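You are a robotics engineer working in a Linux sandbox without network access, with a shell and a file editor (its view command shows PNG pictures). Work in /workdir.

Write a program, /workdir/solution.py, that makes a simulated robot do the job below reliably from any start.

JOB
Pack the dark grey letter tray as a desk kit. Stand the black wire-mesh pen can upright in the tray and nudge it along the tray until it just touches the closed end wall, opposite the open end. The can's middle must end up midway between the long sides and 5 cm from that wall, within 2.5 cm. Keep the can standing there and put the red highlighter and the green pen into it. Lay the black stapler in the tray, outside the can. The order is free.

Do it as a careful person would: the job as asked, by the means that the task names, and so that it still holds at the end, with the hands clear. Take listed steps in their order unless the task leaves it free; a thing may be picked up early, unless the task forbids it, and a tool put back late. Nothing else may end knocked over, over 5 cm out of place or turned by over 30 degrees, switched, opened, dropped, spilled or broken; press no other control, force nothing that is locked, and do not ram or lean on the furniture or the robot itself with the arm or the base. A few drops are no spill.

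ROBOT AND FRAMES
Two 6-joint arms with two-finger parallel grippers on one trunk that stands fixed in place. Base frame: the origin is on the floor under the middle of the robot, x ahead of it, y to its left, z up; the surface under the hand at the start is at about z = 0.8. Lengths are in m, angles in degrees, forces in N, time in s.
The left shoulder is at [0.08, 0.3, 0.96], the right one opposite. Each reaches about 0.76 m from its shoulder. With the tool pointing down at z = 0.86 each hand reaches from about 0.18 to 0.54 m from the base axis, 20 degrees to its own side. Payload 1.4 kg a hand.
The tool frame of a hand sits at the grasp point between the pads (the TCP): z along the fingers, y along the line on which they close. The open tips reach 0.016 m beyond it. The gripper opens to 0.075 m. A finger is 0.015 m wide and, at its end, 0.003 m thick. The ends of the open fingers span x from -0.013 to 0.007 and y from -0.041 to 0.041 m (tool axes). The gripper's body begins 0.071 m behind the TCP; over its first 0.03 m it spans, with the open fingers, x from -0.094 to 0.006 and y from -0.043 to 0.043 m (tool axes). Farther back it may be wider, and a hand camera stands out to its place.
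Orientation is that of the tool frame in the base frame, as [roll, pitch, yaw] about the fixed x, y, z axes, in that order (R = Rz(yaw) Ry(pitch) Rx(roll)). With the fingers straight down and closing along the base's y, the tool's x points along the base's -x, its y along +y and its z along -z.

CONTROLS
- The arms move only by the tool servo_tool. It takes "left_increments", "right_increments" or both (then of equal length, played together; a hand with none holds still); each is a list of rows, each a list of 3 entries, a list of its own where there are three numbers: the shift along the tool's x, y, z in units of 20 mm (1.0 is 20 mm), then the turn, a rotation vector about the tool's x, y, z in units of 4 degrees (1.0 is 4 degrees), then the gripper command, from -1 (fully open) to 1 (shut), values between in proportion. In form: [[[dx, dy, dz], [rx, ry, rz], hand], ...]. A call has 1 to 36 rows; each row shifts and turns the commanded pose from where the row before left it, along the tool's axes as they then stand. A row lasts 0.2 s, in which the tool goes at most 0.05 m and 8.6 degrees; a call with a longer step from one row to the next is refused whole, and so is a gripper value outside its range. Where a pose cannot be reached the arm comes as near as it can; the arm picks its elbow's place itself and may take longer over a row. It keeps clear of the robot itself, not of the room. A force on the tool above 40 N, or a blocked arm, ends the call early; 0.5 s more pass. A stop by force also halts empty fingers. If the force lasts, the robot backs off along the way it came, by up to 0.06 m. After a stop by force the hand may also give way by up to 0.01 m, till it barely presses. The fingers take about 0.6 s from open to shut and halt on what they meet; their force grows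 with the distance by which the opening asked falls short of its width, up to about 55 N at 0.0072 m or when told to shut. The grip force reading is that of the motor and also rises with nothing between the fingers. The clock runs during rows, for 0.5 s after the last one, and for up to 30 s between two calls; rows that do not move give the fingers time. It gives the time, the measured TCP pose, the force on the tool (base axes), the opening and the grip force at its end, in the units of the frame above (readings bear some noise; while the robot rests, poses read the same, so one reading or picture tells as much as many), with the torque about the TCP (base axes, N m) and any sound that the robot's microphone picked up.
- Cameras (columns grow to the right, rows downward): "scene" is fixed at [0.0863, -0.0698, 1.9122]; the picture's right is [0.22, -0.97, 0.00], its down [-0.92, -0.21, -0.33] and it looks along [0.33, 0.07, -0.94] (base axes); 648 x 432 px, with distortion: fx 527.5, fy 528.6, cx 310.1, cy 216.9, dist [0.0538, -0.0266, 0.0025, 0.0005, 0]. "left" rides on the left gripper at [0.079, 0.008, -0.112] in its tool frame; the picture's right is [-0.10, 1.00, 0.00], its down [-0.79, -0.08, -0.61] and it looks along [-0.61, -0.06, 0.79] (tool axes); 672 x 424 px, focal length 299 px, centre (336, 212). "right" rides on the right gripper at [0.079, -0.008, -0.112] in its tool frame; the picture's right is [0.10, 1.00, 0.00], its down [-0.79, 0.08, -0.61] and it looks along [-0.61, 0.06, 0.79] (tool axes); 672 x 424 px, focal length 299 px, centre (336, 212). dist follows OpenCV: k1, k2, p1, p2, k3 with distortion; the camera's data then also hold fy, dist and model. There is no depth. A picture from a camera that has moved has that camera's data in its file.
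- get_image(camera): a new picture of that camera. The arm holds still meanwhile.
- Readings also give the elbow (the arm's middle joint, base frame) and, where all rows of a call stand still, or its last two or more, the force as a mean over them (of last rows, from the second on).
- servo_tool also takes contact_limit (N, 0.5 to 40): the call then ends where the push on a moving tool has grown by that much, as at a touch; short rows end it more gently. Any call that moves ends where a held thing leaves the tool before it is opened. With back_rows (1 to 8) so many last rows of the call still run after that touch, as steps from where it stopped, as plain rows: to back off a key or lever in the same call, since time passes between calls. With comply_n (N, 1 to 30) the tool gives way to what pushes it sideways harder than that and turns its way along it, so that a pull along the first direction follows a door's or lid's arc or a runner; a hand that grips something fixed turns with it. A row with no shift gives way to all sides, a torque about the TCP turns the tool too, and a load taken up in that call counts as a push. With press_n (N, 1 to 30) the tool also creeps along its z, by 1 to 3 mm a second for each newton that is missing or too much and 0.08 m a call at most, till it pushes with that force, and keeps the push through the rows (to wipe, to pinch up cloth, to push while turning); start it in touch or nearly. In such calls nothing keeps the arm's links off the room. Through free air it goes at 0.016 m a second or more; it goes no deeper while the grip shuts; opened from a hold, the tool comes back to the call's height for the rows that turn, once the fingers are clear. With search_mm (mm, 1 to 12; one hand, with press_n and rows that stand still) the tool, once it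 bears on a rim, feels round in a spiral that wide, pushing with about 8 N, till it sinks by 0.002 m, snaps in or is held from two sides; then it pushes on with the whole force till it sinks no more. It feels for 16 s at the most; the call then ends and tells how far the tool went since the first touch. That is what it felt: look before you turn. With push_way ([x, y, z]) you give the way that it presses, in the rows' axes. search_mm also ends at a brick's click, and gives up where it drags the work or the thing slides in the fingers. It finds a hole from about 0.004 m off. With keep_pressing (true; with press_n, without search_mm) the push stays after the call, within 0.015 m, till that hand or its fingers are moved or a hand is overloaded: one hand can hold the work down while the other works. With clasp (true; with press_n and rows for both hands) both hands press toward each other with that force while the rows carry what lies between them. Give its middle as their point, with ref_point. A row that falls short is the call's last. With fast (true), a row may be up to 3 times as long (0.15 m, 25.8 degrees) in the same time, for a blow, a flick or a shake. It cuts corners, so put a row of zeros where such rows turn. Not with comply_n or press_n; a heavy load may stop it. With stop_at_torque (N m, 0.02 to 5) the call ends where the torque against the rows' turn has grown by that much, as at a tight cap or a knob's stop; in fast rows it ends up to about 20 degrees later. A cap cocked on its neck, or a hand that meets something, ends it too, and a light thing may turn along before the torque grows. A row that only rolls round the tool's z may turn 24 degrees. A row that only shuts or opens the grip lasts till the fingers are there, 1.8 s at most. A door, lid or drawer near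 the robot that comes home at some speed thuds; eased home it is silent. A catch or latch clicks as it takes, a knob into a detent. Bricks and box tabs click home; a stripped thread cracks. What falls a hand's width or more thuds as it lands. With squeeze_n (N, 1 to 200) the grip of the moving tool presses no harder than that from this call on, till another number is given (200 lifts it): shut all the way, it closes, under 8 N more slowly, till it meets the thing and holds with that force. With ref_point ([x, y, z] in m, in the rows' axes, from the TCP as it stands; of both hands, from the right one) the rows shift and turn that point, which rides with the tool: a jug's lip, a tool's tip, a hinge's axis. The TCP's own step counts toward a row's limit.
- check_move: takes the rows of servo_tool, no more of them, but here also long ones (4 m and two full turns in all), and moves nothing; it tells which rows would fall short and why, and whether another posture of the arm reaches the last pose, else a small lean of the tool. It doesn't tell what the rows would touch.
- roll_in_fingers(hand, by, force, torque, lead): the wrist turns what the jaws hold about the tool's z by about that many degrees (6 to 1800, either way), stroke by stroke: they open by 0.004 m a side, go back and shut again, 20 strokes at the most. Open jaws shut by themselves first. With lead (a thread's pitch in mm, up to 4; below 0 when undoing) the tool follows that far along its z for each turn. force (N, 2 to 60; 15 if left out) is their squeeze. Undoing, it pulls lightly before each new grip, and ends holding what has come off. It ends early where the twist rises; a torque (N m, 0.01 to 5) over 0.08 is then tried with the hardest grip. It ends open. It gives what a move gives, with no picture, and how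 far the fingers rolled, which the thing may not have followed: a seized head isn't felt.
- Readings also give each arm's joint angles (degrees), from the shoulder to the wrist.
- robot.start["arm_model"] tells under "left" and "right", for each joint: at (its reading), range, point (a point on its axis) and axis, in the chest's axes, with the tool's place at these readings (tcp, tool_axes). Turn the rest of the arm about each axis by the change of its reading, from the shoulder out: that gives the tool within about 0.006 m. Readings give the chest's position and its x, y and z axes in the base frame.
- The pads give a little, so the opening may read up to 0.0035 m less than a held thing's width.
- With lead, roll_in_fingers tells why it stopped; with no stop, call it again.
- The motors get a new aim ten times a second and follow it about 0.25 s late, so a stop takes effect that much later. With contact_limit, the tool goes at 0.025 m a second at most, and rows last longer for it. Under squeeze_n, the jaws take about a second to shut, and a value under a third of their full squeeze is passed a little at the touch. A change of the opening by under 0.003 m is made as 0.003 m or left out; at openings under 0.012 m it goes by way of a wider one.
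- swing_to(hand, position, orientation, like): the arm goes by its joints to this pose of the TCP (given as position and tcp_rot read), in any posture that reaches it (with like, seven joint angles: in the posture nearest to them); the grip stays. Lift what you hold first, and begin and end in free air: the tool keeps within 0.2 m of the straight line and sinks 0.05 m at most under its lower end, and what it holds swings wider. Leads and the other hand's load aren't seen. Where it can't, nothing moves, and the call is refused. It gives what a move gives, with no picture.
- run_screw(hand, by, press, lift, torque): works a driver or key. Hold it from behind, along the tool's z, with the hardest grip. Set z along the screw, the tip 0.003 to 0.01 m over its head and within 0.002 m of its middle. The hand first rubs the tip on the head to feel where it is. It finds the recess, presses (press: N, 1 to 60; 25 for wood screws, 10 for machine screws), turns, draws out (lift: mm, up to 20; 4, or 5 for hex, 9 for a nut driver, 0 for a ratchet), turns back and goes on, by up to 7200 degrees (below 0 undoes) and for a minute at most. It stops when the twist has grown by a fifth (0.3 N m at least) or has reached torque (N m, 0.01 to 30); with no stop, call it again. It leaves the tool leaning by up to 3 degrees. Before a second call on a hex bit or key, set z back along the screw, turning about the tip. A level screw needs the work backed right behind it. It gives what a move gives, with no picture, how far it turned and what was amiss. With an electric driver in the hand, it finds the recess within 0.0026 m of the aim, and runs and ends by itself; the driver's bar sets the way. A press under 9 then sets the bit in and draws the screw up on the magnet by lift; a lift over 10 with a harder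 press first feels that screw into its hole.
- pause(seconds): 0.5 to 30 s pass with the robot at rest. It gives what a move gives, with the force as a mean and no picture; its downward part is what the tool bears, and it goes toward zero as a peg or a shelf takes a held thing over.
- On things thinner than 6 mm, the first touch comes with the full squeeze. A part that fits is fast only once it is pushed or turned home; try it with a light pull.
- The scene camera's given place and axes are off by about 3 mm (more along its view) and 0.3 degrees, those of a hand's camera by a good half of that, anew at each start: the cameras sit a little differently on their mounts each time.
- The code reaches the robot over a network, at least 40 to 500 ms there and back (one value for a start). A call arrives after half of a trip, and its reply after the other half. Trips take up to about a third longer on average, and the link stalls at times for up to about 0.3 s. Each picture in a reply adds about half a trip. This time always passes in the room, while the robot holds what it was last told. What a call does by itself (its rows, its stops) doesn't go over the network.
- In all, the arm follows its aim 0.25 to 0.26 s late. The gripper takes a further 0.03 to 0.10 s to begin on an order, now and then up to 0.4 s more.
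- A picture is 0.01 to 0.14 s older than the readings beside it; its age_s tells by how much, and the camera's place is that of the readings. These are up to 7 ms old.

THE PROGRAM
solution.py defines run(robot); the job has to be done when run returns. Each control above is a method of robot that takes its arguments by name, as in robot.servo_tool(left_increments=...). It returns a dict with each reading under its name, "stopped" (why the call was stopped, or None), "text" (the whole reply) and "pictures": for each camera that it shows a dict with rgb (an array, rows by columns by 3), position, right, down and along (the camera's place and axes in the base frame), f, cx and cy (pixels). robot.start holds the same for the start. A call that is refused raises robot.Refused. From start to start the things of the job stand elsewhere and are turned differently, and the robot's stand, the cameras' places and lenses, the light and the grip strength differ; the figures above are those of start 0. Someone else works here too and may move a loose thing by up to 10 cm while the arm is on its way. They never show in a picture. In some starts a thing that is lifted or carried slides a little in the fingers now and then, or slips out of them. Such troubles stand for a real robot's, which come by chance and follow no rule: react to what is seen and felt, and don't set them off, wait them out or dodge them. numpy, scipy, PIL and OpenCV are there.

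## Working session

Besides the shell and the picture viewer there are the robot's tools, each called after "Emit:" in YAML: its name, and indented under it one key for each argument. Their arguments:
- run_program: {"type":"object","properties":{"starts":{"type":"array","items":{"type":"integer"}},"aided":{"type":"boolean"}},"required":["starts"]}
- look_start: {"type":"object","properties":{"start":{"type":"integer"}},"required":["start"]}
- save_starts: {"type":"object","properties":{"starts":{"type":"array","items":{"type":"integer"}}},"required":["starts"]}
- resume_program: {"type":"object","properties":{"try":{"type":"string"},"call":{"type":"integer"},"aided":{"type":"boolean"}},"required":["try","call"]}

Start 0 reads:
time: 0.0
left_position: [0.3964, 0.3032, 0.8847]
left_tcp_rot: [179.7, -0.2, -179.9]
left_contact_force: [-0.5, 0.2, 0.1]
left_torque: [0.03, 0.04, 0.02]
left_opening: 0.0749
left_finger_force: 0.0
left_joint angles: [-0.4, 26.8, 0.0, 93.3, 60.1, 90.3, -0.2]
left_elbow: [0.1991, 0.301, 1.1959]
right_position: [0.3949, -0.2976, 0.8843]
right_tcp_rot: [179.5, -0.5, -179.4]
right_contact_force: [0.3, 0.3, 0.0]
right_torque: [-0.04, 0.01, -0.02]
right_opening: 0.0749
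right_finger_force: 0.0
right_joint angles: [0.3, 26.8, 0.0, 93.3, 60.3, 89.6, -0.4]
right_elbow: [0.1991, -0.299, 1.196]
chest position: [0.0001, 0.0001, 0.96]
chest axes: [[1.0, 0.0, 0.0], [0.0, 1.0, 0.0], [0.0, 0.0, 1.0]]
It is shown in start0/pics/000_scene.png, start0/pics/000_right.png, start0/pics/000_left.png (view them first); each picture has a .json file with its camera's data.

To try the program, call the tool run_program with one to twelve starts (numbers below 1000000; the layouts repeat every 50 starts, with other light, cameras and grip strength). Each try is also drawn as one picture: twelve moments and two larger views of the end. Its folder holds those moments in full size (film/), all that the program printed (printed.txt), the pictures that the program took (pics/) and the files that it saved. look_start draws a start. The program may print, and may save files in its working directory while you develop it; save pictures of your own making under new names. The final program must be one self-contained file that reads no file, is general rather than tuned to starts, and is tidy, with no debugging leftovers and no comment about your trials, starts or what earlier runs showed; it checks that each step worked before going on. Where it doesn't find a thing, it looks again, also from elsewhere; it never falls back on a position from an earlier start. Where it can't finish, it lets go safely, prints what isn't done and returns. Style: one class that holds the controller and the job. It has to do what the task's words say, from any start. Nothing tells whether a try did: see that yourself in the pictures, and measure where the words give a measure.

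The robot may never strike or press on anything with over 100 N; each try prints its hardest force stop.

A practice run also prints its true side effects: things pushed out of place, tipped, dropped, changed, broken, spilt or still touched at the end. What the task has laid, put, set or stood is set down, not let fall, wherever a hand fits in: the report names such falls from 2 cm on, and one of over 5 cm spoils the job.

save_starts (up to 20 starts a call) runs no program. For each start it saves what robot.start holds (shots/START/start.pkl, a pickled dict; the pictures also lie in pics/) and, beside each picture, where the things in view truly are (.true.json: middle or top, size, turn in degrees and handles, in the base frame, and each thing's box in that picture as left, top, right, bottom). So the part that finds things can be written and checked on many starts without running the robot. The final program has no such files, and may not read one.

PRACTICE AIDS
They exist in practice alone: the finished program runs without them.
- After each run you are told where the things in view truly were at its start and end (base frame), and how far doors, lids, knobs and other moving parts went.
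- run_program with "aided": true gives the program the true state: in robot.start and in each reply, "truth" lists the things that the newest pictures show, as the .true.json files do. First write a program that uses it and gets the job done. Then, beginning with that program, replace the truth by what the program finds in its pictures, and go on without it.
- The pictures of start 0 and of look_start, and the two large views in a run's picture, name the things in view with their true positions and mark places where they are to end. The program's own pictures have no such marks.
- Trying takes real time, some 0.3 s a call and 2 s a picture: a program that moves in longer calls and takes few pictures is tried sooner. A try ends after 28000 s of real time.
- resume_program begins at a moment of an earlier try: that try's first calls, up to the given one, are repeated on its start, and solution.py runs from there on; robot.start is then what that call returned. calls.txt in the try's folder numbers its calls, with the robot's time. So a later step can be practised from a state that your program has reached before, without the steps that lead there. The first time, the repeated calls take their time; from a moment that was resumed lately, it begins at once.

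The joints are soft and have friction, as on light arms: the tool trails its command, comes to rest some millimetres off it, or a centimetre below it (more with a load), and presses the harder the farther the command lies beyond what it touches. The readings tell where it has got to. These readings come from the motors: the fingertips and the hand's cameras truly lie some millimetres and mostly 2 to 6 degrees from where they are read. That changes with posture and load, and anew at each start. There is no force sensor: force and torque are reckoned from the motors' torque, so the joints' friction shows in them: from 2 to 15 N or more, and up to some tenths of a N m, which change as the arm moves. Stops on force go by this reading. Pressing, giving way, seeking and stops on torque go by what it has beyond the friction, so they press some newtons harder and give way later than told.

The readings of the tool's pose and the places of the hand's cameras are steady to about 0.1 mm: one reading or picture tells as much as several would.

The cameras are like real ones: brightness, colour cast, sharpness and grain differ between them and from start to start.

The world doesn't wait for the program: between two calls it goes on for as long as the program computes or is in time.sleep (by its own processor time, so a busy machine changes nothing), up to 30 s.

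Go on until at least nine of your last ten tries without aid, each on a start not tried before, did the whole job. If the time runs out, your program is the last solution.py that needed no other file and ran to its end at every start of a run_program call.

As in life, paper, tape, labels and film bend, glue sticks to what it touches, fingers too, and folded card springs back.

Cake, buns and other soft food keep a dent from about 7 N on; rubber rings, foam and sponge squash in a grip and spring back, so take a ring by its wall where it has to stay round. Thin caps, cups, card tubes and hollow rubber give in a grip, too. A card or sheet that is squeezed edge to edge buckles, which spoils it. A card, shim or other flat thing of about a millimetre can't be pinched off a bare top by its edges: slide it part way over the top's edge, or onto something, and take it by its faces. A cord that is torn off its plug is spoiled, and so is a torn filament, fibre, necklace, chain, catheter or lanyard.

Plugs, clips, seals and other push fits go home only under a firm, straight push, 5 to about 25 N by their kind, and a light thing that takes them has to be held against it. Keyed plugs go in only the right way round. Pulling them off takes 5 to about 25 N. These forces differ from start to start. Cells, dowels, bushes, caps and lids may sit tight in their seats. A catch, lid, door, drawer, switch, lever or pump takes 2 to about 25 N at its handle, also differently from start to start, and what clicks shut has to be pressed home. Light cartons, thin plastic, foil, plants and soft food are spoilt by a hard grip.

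```bash
cd /workdir && ls -laR . | head -50 && cat start0/pics/*.json; nproc; free -g; python3 -V; pip list 2>/dev/null
```

```text
.:
total 16
drwxr-xr-x  4 agent agent 4096 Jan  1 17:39 .
drwxr-xr-x 22 root  root  4096 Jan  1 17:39 ..
drwxr-xr-x  2 agent agent 4096 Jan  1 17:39 pics
drwxr-xr-x  3 agent agent 4096 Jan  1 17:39 start0

./pics:
total 8
drwxr-xr-x 2 agent agent 4096 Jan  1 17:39 .
drwxr-xr-x 4 agent agent 4096 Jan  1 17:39 ..

./start0:
total 12
drwxr-xr-x 3 agent agent 4096 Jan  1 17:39 .
drwxr-xr-x 4 agent agent 4096 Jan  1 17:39 ..
drwxr-xr-x 2 agent agent 4096 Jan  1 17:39 pics

./start0/pics:
total 1128
drwxr-xr-x 2 agent agent   4096 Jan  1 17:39 .
drwxr-xr-x 3 agent agent   4096 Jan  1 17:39 ..
-rw-r--r-- 1 agent agent    197 Jan  1  1970 000_left.json
-rw-r--r-- 1 agent agent 419139 Jan  1  1970 000_left.png
-rw-r--r-- 1 agent agent    198 Jan  1  1970 000_right.json
-rw-r--r-- 1 agent agent 331871 Jan  1  1970 000_right.png
-rw-r--r-- 1 agent agent    277 Jan  1  1970 000_scene.json
-rw-r--r-- 1 agent agent 373916 Jan  1  1970 000_scene.png
{"position": [0.3183, 0.311, 0.9964], "right": [0.0958, 0.9954, 0.0057], "down": [0.7891, -0.0795, 0.609], "along": [0.6067, -0.0539, -0.7932], "f": 299.4, "cx": 336.0, "cy": 212.0, "age_s": 0.025}{"position": [0.317, -0.3079, 0.9983], "right": [-0.1078, 0.9941, 0.0094], "down": [0.7915, 0.0801, 0.6058], "along": [0.6016, 0.0728, -0.7955], "f": 299.4, "cx": 336.0, "cy": 212.0, "age_s": 0.044}{"position": [0.0863, -0.0698, 1.9122], "right": [0.2225, -0.9749, 0.0], "down": [-0.9187, -0.2096, -0.3346], "along": [0.3262, 0.0744, -0.9424], "f": 527.5, "cx": 310.1, "cy": 216.9, "fy": 528.6, "dist": [0.0538, -0.0266, 0.0025, 0.0005, 0], "model": "radial", "age_s": 0.117}2
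               total        used        free      shared  buff/cache   available
Mem:               3           0           3           0           0           3
Swap:              0           0           0
Python 3.13.15
```

View /workdir/start0/pics/000_scene.png

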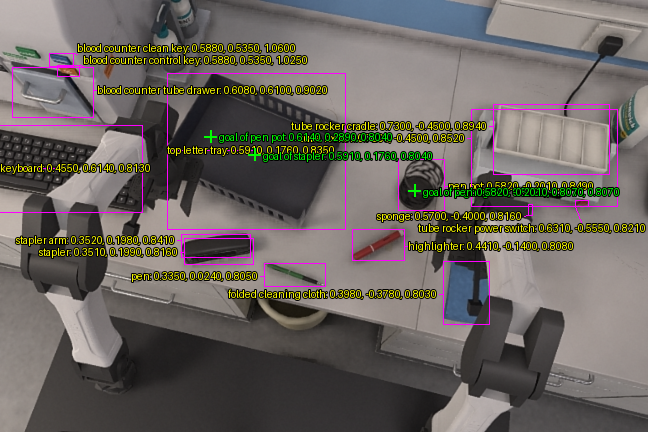

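View /workdir/start0/pics/000_right.png

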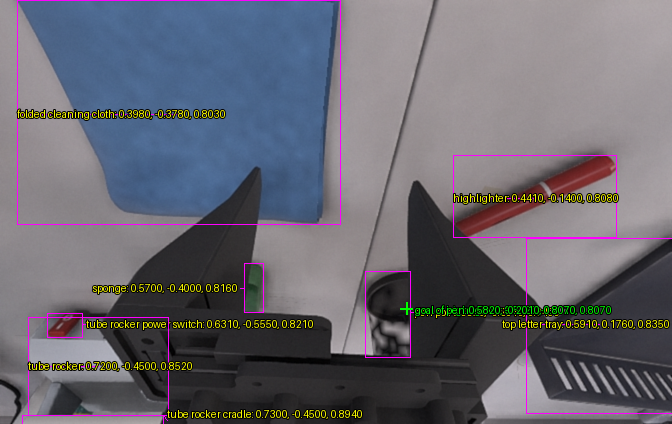

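View /workdir/start0/pics/000_left.png

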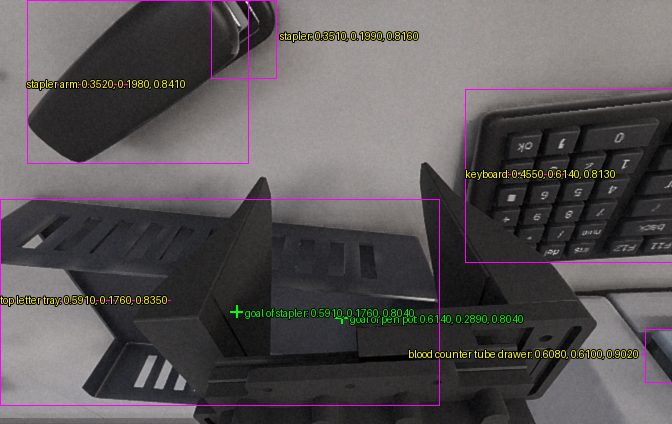

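Emit:
save_starts:
  starts: [0,1,2,3,4,5,6,7,8,9,10,11,12,13,14,15,16,17,18,19]

```text
shots/0: start.pkl, pics/000_scene.true.json, pics/000_right.true.json, pics/000_left.true.json
shots/1: start.pkl, pics/000_scene.true.json, pics/000_right.true.json, pics/000_left.true.json
shots/2: start.pkl, pics/000_scene.true.json, pics/000_right.true.json, pics/000_left.true.json
shots/3: start.pkl, pics/000_scene.true.json, pics/000_right.true.json, pics/000_left.true.json
shots/4: start.pkl, pics/000_scene.true.json, pics/000_right.true.json, pics/000_left.true.json
shots/5: start.pkl, pics/000_scene.true.json, pics/000_right.true.json, pics/000_left.true.json
shots/6: start.pkl, pics/000_scene.true.json, pics/000_right.true.json, pics/000_left.true.json
shots/7: start.pkl, pics/000_scene.true.json, pics/000_right.true.json, pics/000_left.true.json
shots/8: start.pkl, pics/000_scene.true.json, pics/000_right.true.json, pics/000_left.true.json
shots/9: start.pkl, pics/000_scene.true.json, pics/000_right.true.json, pics/000_left.true.json
shots/10: start.pkl, pics/000_scene.true.json, pics/000_right.true.json, pics/000_left.true.json
shots/11: start.pkl, pics/000_scene.true.json, pics/000_right.true.json, pics/000_left.true.json
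shots/12: start.pkl, pics/000_scene.true.json, pics/000_right.true.json, pics/000_left.true.json
shots/13: start.pkl, pics/000_scene.true.json, pics/000_right.true.json, pics/000_left.true.json
shots/14: start.pkl, pics/000_scene.true.json, pics/000_right.true.json, pics/000_left.true.json
shots/15: start.pkl, pics/000_scene.true.json, pics/000_right.true.json, pics/000_left.true.json
shots/16: start.pkl, pics/000_scene.true.json, pics/000_right.true.json, pics/000_left.true.json
shots/17: start.pkl, pics/000_scene.true.json, pics/000_right.true.json, pics/000_left.true.json
shots/18: start.pkl, pics/000_scene.true.json, pics/000_right.true.json, pics/000_left.true.json
shots/19: start.pkl, pics/000_scene.true.json, pics/000_right.true.json, pics/000_left.true.json
```

```bash
cd /workdir && ls -R shots/0; cat shots/0/pics/000_scene.true.json; echo; python3 -c "
import pickle
s=pickle.load(open('shots/0/start.pkl','rb'))
for k,v in s.items():
    if k=='pictures':
        for c,p in v.items(): print(c,{a:(b if a!='rgb' else b.shape) for a,b in p.items()})
    else: print(k,':',v)
"; python3 -c "import cv2,scipy,numpy,PIL;print(cv2.__version__,scipy.__version__,numpy.__version__,PIL.__version__)"; python3 -c "import matplotlib"; python3 -c "import torch"; python3 -c "import sklearn"; which gcc g++ cc
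```

```text
shots/0:
pics
start.pkl

shots/0/pics:
000_left.json
000_left.png
000_left.true.json
000_right.json
000_right.png
000_right.true.json
000_scene.json
000_scene.png
000_scene.true.json
{"time_s": 0.0, "things": [{"name": "pen pot", "centre": [0.582, -0.201, 0.849], "size": [0.08, 0.08, 0.098], "yaw": -36.0, "tilt": 0, "foot_top_z": [0.8, 0.898], "box": [398, 159, 444, 210]}, {"name": "letter tray", "top": [0.591, 0.176, 0.804], "size": [0.235, 0.325], "yaw": -12.0}, {"name": "highlighter", "centre": [0.441, -0.14, 0.808], "size": [0.122, 0.017, 0.017], "yaw": 132.0, "tilt": 0, "foot_top_z": [0.8, 0.817], "box": [352, 229, 404, 260]}, {"name": "pen", "centre": [0.335, 0.024, 0.805], "size": [0.142, 0.012, 0.01], "yaw": -98.0, "tilt": 0, "foot_top_z": [0.8, 0.81], "box": [264, 263, 325, 286]}, {"name": "stapler", "centre": [0.351, 0.199, 0.816], "size": [0.15, 0.038, 0.032], "yaw": -66.0, "tilt": 0, "foot_top_z": [0.8, 0.832], "box": [184, 238, 253, 264]}, {"name": "folded cleaning cloth", "centre": [0.398, -0.378, 0.803], "corners": [[0.476, -0.3, 0.802], [0.316, -0.301, 0.801], [0.328, -0.464, 0.805], [0.483, -0.457, 0.801]], "top_z": 0.818, "own_corners": [[0.316, -0.301, 0.801], [0.316, -0.308, 0.803], [0.32, -0.308, 0.804], [0.327, -0.304, 0.805]], "lies_open": 0.27, "box": [443, 261, 489, 324]}, {"name": "stapler arm", "centre": [0.352, 0.198, 0.841], "handles": [[0.335, 0.236, 0.856]], "moves": "turns", "axis": [-0.92, -0.4, 0.0], "pivot": [0.375, 0.145, 0.824], "now": -0.0, "shut_open": [0.0, 9.0], "box": [181, 234, 250, 257]}, {"name": "sponge", "centre": [0.57, -0.4, 0.816], "corners": [[0.544, -0.353, 0.803], [0.536, -0.442, 0.803], [0.596, -0.447, 0.803], [0.604, -0.358, 0.817]], "top_z": 0.832, "box": [528, 204, 532, 215]}, {"name": "top letter tray",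 "centre": [0.591, 0.176, 0.835], "size": [0.25, 0.34, 0.07], "yaw": -12.0, "tilt": 0, "foot_top_z": [0.8, 0.87], "box": [167, 73, 345, 229]}, {"name": "keyboard", "centre": [0.455, 0.614, 0.813], "size": [0.44, 0.135, 0.026], "yaw": -88.0, "tilt": 0, "foot_top_z": [0.8, 0.826], "box": [-30, 125, 142, 212]}, {"name": "blood counter control key", "centre": [0.588, 0.535, 1.025], "handles": [[0.585, 0.535, 1.025]], "moves": "slides", "axis": [1.0, 0.0, 0.0], "now": -0.0, "shut_open": [0.0, 0.002], "box": [57, 65, 79, 76]}, {"name": "blood counter clean key", "centre": [0.588, 0.535, 1.06], "handles": [[0.585, 0.535, 1.06]], "moves": "slides", "axis": [1.0, 0.0, 0.0], "now": -0.0, "shut_open": [0.0, 0.002], "box": [49, 53, 73, 66]}, {"name": "tube rocker power switch", "centre": [0.631, -0.555, 0.821], "handles": [[0.627, -0.555, 0.82]], "moves": "turns", "axis": [0.0, 1.0, 0.0], "pivot": [0.635, -0.555, 0.822], "now": -12.0, "shut_open": [-12.0, 12.0], "box": [575, 200, 588, 206]}, {"name": "tube rocker", "centre": [0.72, -0.45, 0.852], "size": [0.27, 0.17, 0.105], "yaw": -90.0, "tilt": 0, "foot_top_z": [0.8, 0.905], "box": [471, 109, 617, 206]}, {"name": "tube rocker cradle", "centre": [0.73, -0.45, 0.894], "moves": "turns", "axis": [0.0, -1.0, 0.0], "pivot": [0.73, -0.45, 0.895], "now": 0.0, "shut_open": [-22.0, 22.0], "box": [493, 104, 609, 174]}, {"name": "blood counter tube drawer", "centre": [0.608, 0.61, 0.902], "handles": [[0.545, 0.61, 0.96]], "moves": "slides", "axis": [-1.0, 0.0, 0.0], "now": 0.0, "shut_open": [0.0, 0.11], "box": [12, 67, 93, 117]}]}
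stopped : None
text : time: 0.0
left_position: [0.3964, 0.3032, 0.8847]
left_tcp_rot: [179.7, -0.2, -179.9]
left_contact_force: [-0.5, 0.2, 0.1]
left_torque: [0.03, 0.04, 0.02]
left_opening: 0.0749
left_finger_force: 0.0
left_joint angles: [-0.4, 26.8, 0.0, 93.3, 60.1, 90.3, -0.2]
left_elbow: [0.1991, 0.301, 1.1959]
right_position: [0.3949, -0.2976, 0.8843]
right_tcp_rot: [179.5, -0.5, -179.4]
right_contact_force: [0.3, 0.3, 0.0]
right_torque: [-0.04, 0.01, -0.02]
right_opening: 0.0749
right_finger_force: 0.0
right_joint angles: [0.3, 26.8, 0.0, 93.3, 60.3, 89.6, -0.4]
right_elbow: [0.1991, -0.299, 1.196]
chest position: [0.0001, 0.0001, 0.96]
chest axes: [[1.0, 0.0, 0.0], [0.0, 1.0, 0.0], [0.0, 0.0, 1.0]]
time : 0.0
left_position : [0.3964, 0.3032, 0.8847]
left_tcp_rot : [179.7, -0.2, -179.9]
left_contact_force : [-0.5, 0.2, 0.1]
left_torque : [0.03, 0.04, 0.02]
left_opening : 0.0749
left_finger_force : 0.0
left_joint angles : [-0.4, 26.8, 0.0, 93.3, 60.1, 90.3, -0.2]
left_elbow : [0.1991, 0.301, 1.1959]
right_position : [0.3949, -0.2976, 0.8843]
right_tcp_rot : [179.5, -0.5, -179.4]
right_contact_force : [0.3, 0.3, 0.0]
right_torque : [-0.04, 0.01, -0.02]
right_opening : 0.0749
right_finger_force : 0.0
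right_joint angles : [0.3, 26.8, 0.0, 93.3, 60.3, 89.6, -0.4]
right_elbow : [0.1991, -0.299, 1.196]
chest position : [0.0001, 0.0001, 0.96]
chest axes : [[1.0, 0.0, 0.0], [0.0, 1.0, 0.0], [0.0, 0.0, 1.0]]
scene {'position': array([ 0.0863, -0.0698,  1.9122]), 'right': array([ 0.2225, -0.9749,  0.    ]), 'down': array([-0.9187, -0.2096, -0.3346]), 'along': array([ 0.3262,  0.0744, -0.9424]), 'f': 527.5, 'cx': 310.1, 'cy': 216.9, 'fy': 528.6, 'dist': array([ 0.0538, -0.0266,  0.0025,  0.0005,  0.    ]), 'model': 'radial', 'age_s': 0.117, 'rgb': (432, 648, 3)}
right {'position': array([ 0.317 , -0.3079,  0.9983]), 'right': array([-0.1078,  0.9941,  0.0094]), 'down': array([0.7915, 0.0801, 0.6058]), 'along': array([ 0.6016,  0.0728, -0.7955]), 'f': 299.4, 'cx': 336.0, 'cy': 212.0, 'age_s': 0.044, 'rgb': (424, 672, 3)}
left {'position': array([0.3183, 0.311 , 0.9964]), 'right': array([0.0958, 0.9954, 0.0057]), 'down': array([ 0.7891, -0.0795,  0.609 ]), 'along': array([ 0.6067, -0.0539, -0.7932]), 'f': 299.4, 'cx': 336.0, 'cy': 212.0, 'age_s': 0.025, 'rgb': (424, 672, 3)}
arm_model : {'left': {'at': [-0.35, 26.81, 0.0, 93.27, 60.12, 90.31, -0.25], 'range': [[-148.0, 173.0], [-88.0, 118.0], [0.0, 0.0], [2.0, 175.0], [-88.0, 88.0], [2.0, 178.0], [-118.0, 118.0]], 'point': [[0.06, 0.3, -0.0409], [0.08, 0.3001, 0.0], [0.08, 0.3001, 0.0], [0.1991, 0.3008, 0.2356], [0.4412, 0.3023, 0.1647], [0.4804, 0.3026, 0.0906], [0.4408, 0.3025, 0.0554]], 'axis': [[0.0, 0.0, -1.0], [-0.0062, 1.0, 0.0], [0.0, 0.0, 0.0], [-0.0062, 1.0, 0.0], [-0.0062, 1.0, 0.0], [1.0, 0.0062, -0.0035], [0.0036, -0.0054, 1.0]], 'slides': [False, False, False, False, False, False, False], 'tcp': [0.3963, 0.3032, -0.0754], 'tool_axes': [[-1.0, -0.0019, 0.0036], [-0.0019, 1.0, 0.0054], [-0.0036, 0.0054, -1.0]]}, 'right':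 {'at': [0.25, 26.85, 0.0, 93.34, 60.34, 89.55, -0.35], 'range': [[-148.0, 173.0], [-88.0, 118.0], [0.0, 0.0], [2.0, 175.0], [-88.0, 88.0], [2.0, 178.0], [-118.0, 118.0]], 'point': [[0.06, -0.3, -0.0409], [0.08, -0.2999, 0.0], [0.08, -0.2999, 0.0], [0.1992, -0.2994, 0.2355], [0.4412, -0.2983, 0.1642], [0.48, -0.2981, 0.0899], [0.4402, -0.298, 0.0549]], 'axis': [[0.0, 0.0, 1.0], [-0.0044, 1.0, 0.0], [0.0, 0.0, 0.0], [-0.0044, 1.0, 0.0], [-0.0044, 1.0, 0.0], [-0.9999, -0.0044, 0.0092], [-0.0093, 0.0078, -0.9999]], 'slides': [False, False, False, False, False, False, False], 'tcp': [0.3949, -0.2975, -0.0757], 'tool_axes': [[-0.9999, -0.0106, 0.0092], [-0.0105, 0.9999, 0.0079], [-0.0093, 0.0078, -0.9999]]}}
4.12.0 1.16.1 2.3.5 12.3.0Traceback (most recent call last):
  File "<string>", line 1, in <module>
    import matplotlib
ModuleNotFoundError: No module named 'matplotlib'
Traceback (most recent call last):
  File "<string>", line 1, in <module>
    import torch
ModuleNotFoundError: No module named 'torch'
Traceback (most recent call last):
  File "<string>", line 1, in <module>
    import sklearn
ModuleNotFoundError: No module named 'sklearn'
which: no gcc in (/usr/local/sbin:/usr/local/bin:/usr/sbin:/usr/bin:/sbin:/bin)
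which: no g++ in (/usr/local/sbin:/usr/local/bin:/usr/sbin:/usr/bin:/sbin:/bin)
which: no cc in (/usr/local/sbin:/usr/local/bin:/usr/sbin:/usr/bin:/sbin:/bin)
```

Emit:
save_starts:
  starts: [20,21,22,23,24,25,26,27,28,29,30,31,32,33,34,35,36,37,38,39]

```text
shots/20: start.pkl, pics/000_scene.true.json, pics/000_right.true.json, pics/000_left.true.json
shots/21: start.pkl, pics/000_scene.true.json, pics/000_right.true.json, pics/000_left.true.json
shots/22: start.pkl, pics/000_scene.true.json, pics/000_right.true.json, pics/000_left.true.json
shots/23: start.pkl, pics/000_scene.true.json, pics/000_right.true.json, pics/000_left.true.json
shots/24: start.pkl, pics/000_scene.true.json, pics/000_right.true.json, pics/000_left.true.json
shots/25: start.pkl, pics/000_scene.true.json, pics/000_right.true.json, pics/000_left.true.json
shots/26: start.pkl, pics/000_scene.true.json, pics/000_right.true.json, pics/000_left.true.json
shots/27: start.pkl, pics/000_scene.true.json, pics/000_right.true.json, pics/000_left.true.json
shots/28: start.pkl, pics/000_scene.true.json, pics/000_right.true.json, pics/000_left.true.json
shots/29: start.pkl, pics/000_scene.true.json, pics/000_right.true.json, pics/000_left.true.json
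shots/30: start.pkl, pics/000_scene.true.json, pics/000_right.true.json, pics/000_left.true.json
shots/31: start.pkl, pics/000_scene.true.json, pics/000_right.true.json, pics/000_left.true.json
shots/32: start.pkl, pics/000_scene.true.json, pics/000_right.true.json, pics/000_left.true.json
shots/33: start.pkl, pics/000_scene.true.json, pics/000_right.true.json, pics/000_left.true.json
shots/34: start.pkl, pics/000_scene.true.json, pics/000_right.true.json, pics/000_left.true.json
shots/35: start.pkl, pics/000_scene.true.json, pics/000_right.true.json, pics/000_left.true.json
shots/36: start.pkl, pics/000_scene.true.json, pics/000_right.true.json, pics/000_left.true.json
shots/37: start.pkl, pics/000_scene.true.json, pics/000_right.true.json, pics/000_left.true.json
shots/38: start.pkl, pics/000_scene.true.json, pics/000_right.true.json, pics/000_left.true.json
shots/39: start.pkl, pics/000_scene.true.json, pics/000_right.true.json, pics/000_left.true.json
```

```bash
cd /workdir && mkdir -p dev v && cat > dev/mont.py <<'E'
import sys,cv2,numpy as np
def mont(files,out,cols=2,scale=1.0,labels=None):
    ims=[]
    for i,f in enumerate(files):
        im=cv2.imread(f) if isinstance(f,str) else f
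        im=cv2.resize(im,None,fx=scale,fy=scale,interpolation=cv2.INTER_AREA if scale<1 else cv2.INTER_CUBIC)
        l=labels[i] if labels else (f[-34:] if isinstance(f,str) else str(i))
        cv2.putText(im,l,(4,14),0,0.45,(0,255,255),1)
        ims.append(im)
    h=max(i.shape[0] for i in ims);w=max(i.shape[1] for i in ims)
    rows=(len(ims)+cols-1)//cols
    M=np.zeros((rows*h,cols*w,3),np.uint8)
    for k,i in enumerate(ims):
        M[k//cols*h:k//cols*h+i.shape[0],k%cols*w:k%cols*w+i.shape[1]]=i
    cv2.imwrite(out,M)
if __name__=='__main__':
    mont(sys.argv[4:],sys.argv[1],int(sys.argv[2]),float(sys.argv[3]))
E
python3 dev/mont.py v/a.png 3 1 $(for i in 0 1 2 3 4 5 6 7 8; do echo shots/$i/pics/000_scene.png; done)
python3 dev/mont.py v/b.png 3 1 $(for i in 9 10 11 12 13 14 15 16 17; do echo shots/$i/pics/000_scene.png; done)
```

```text
(no output)
```

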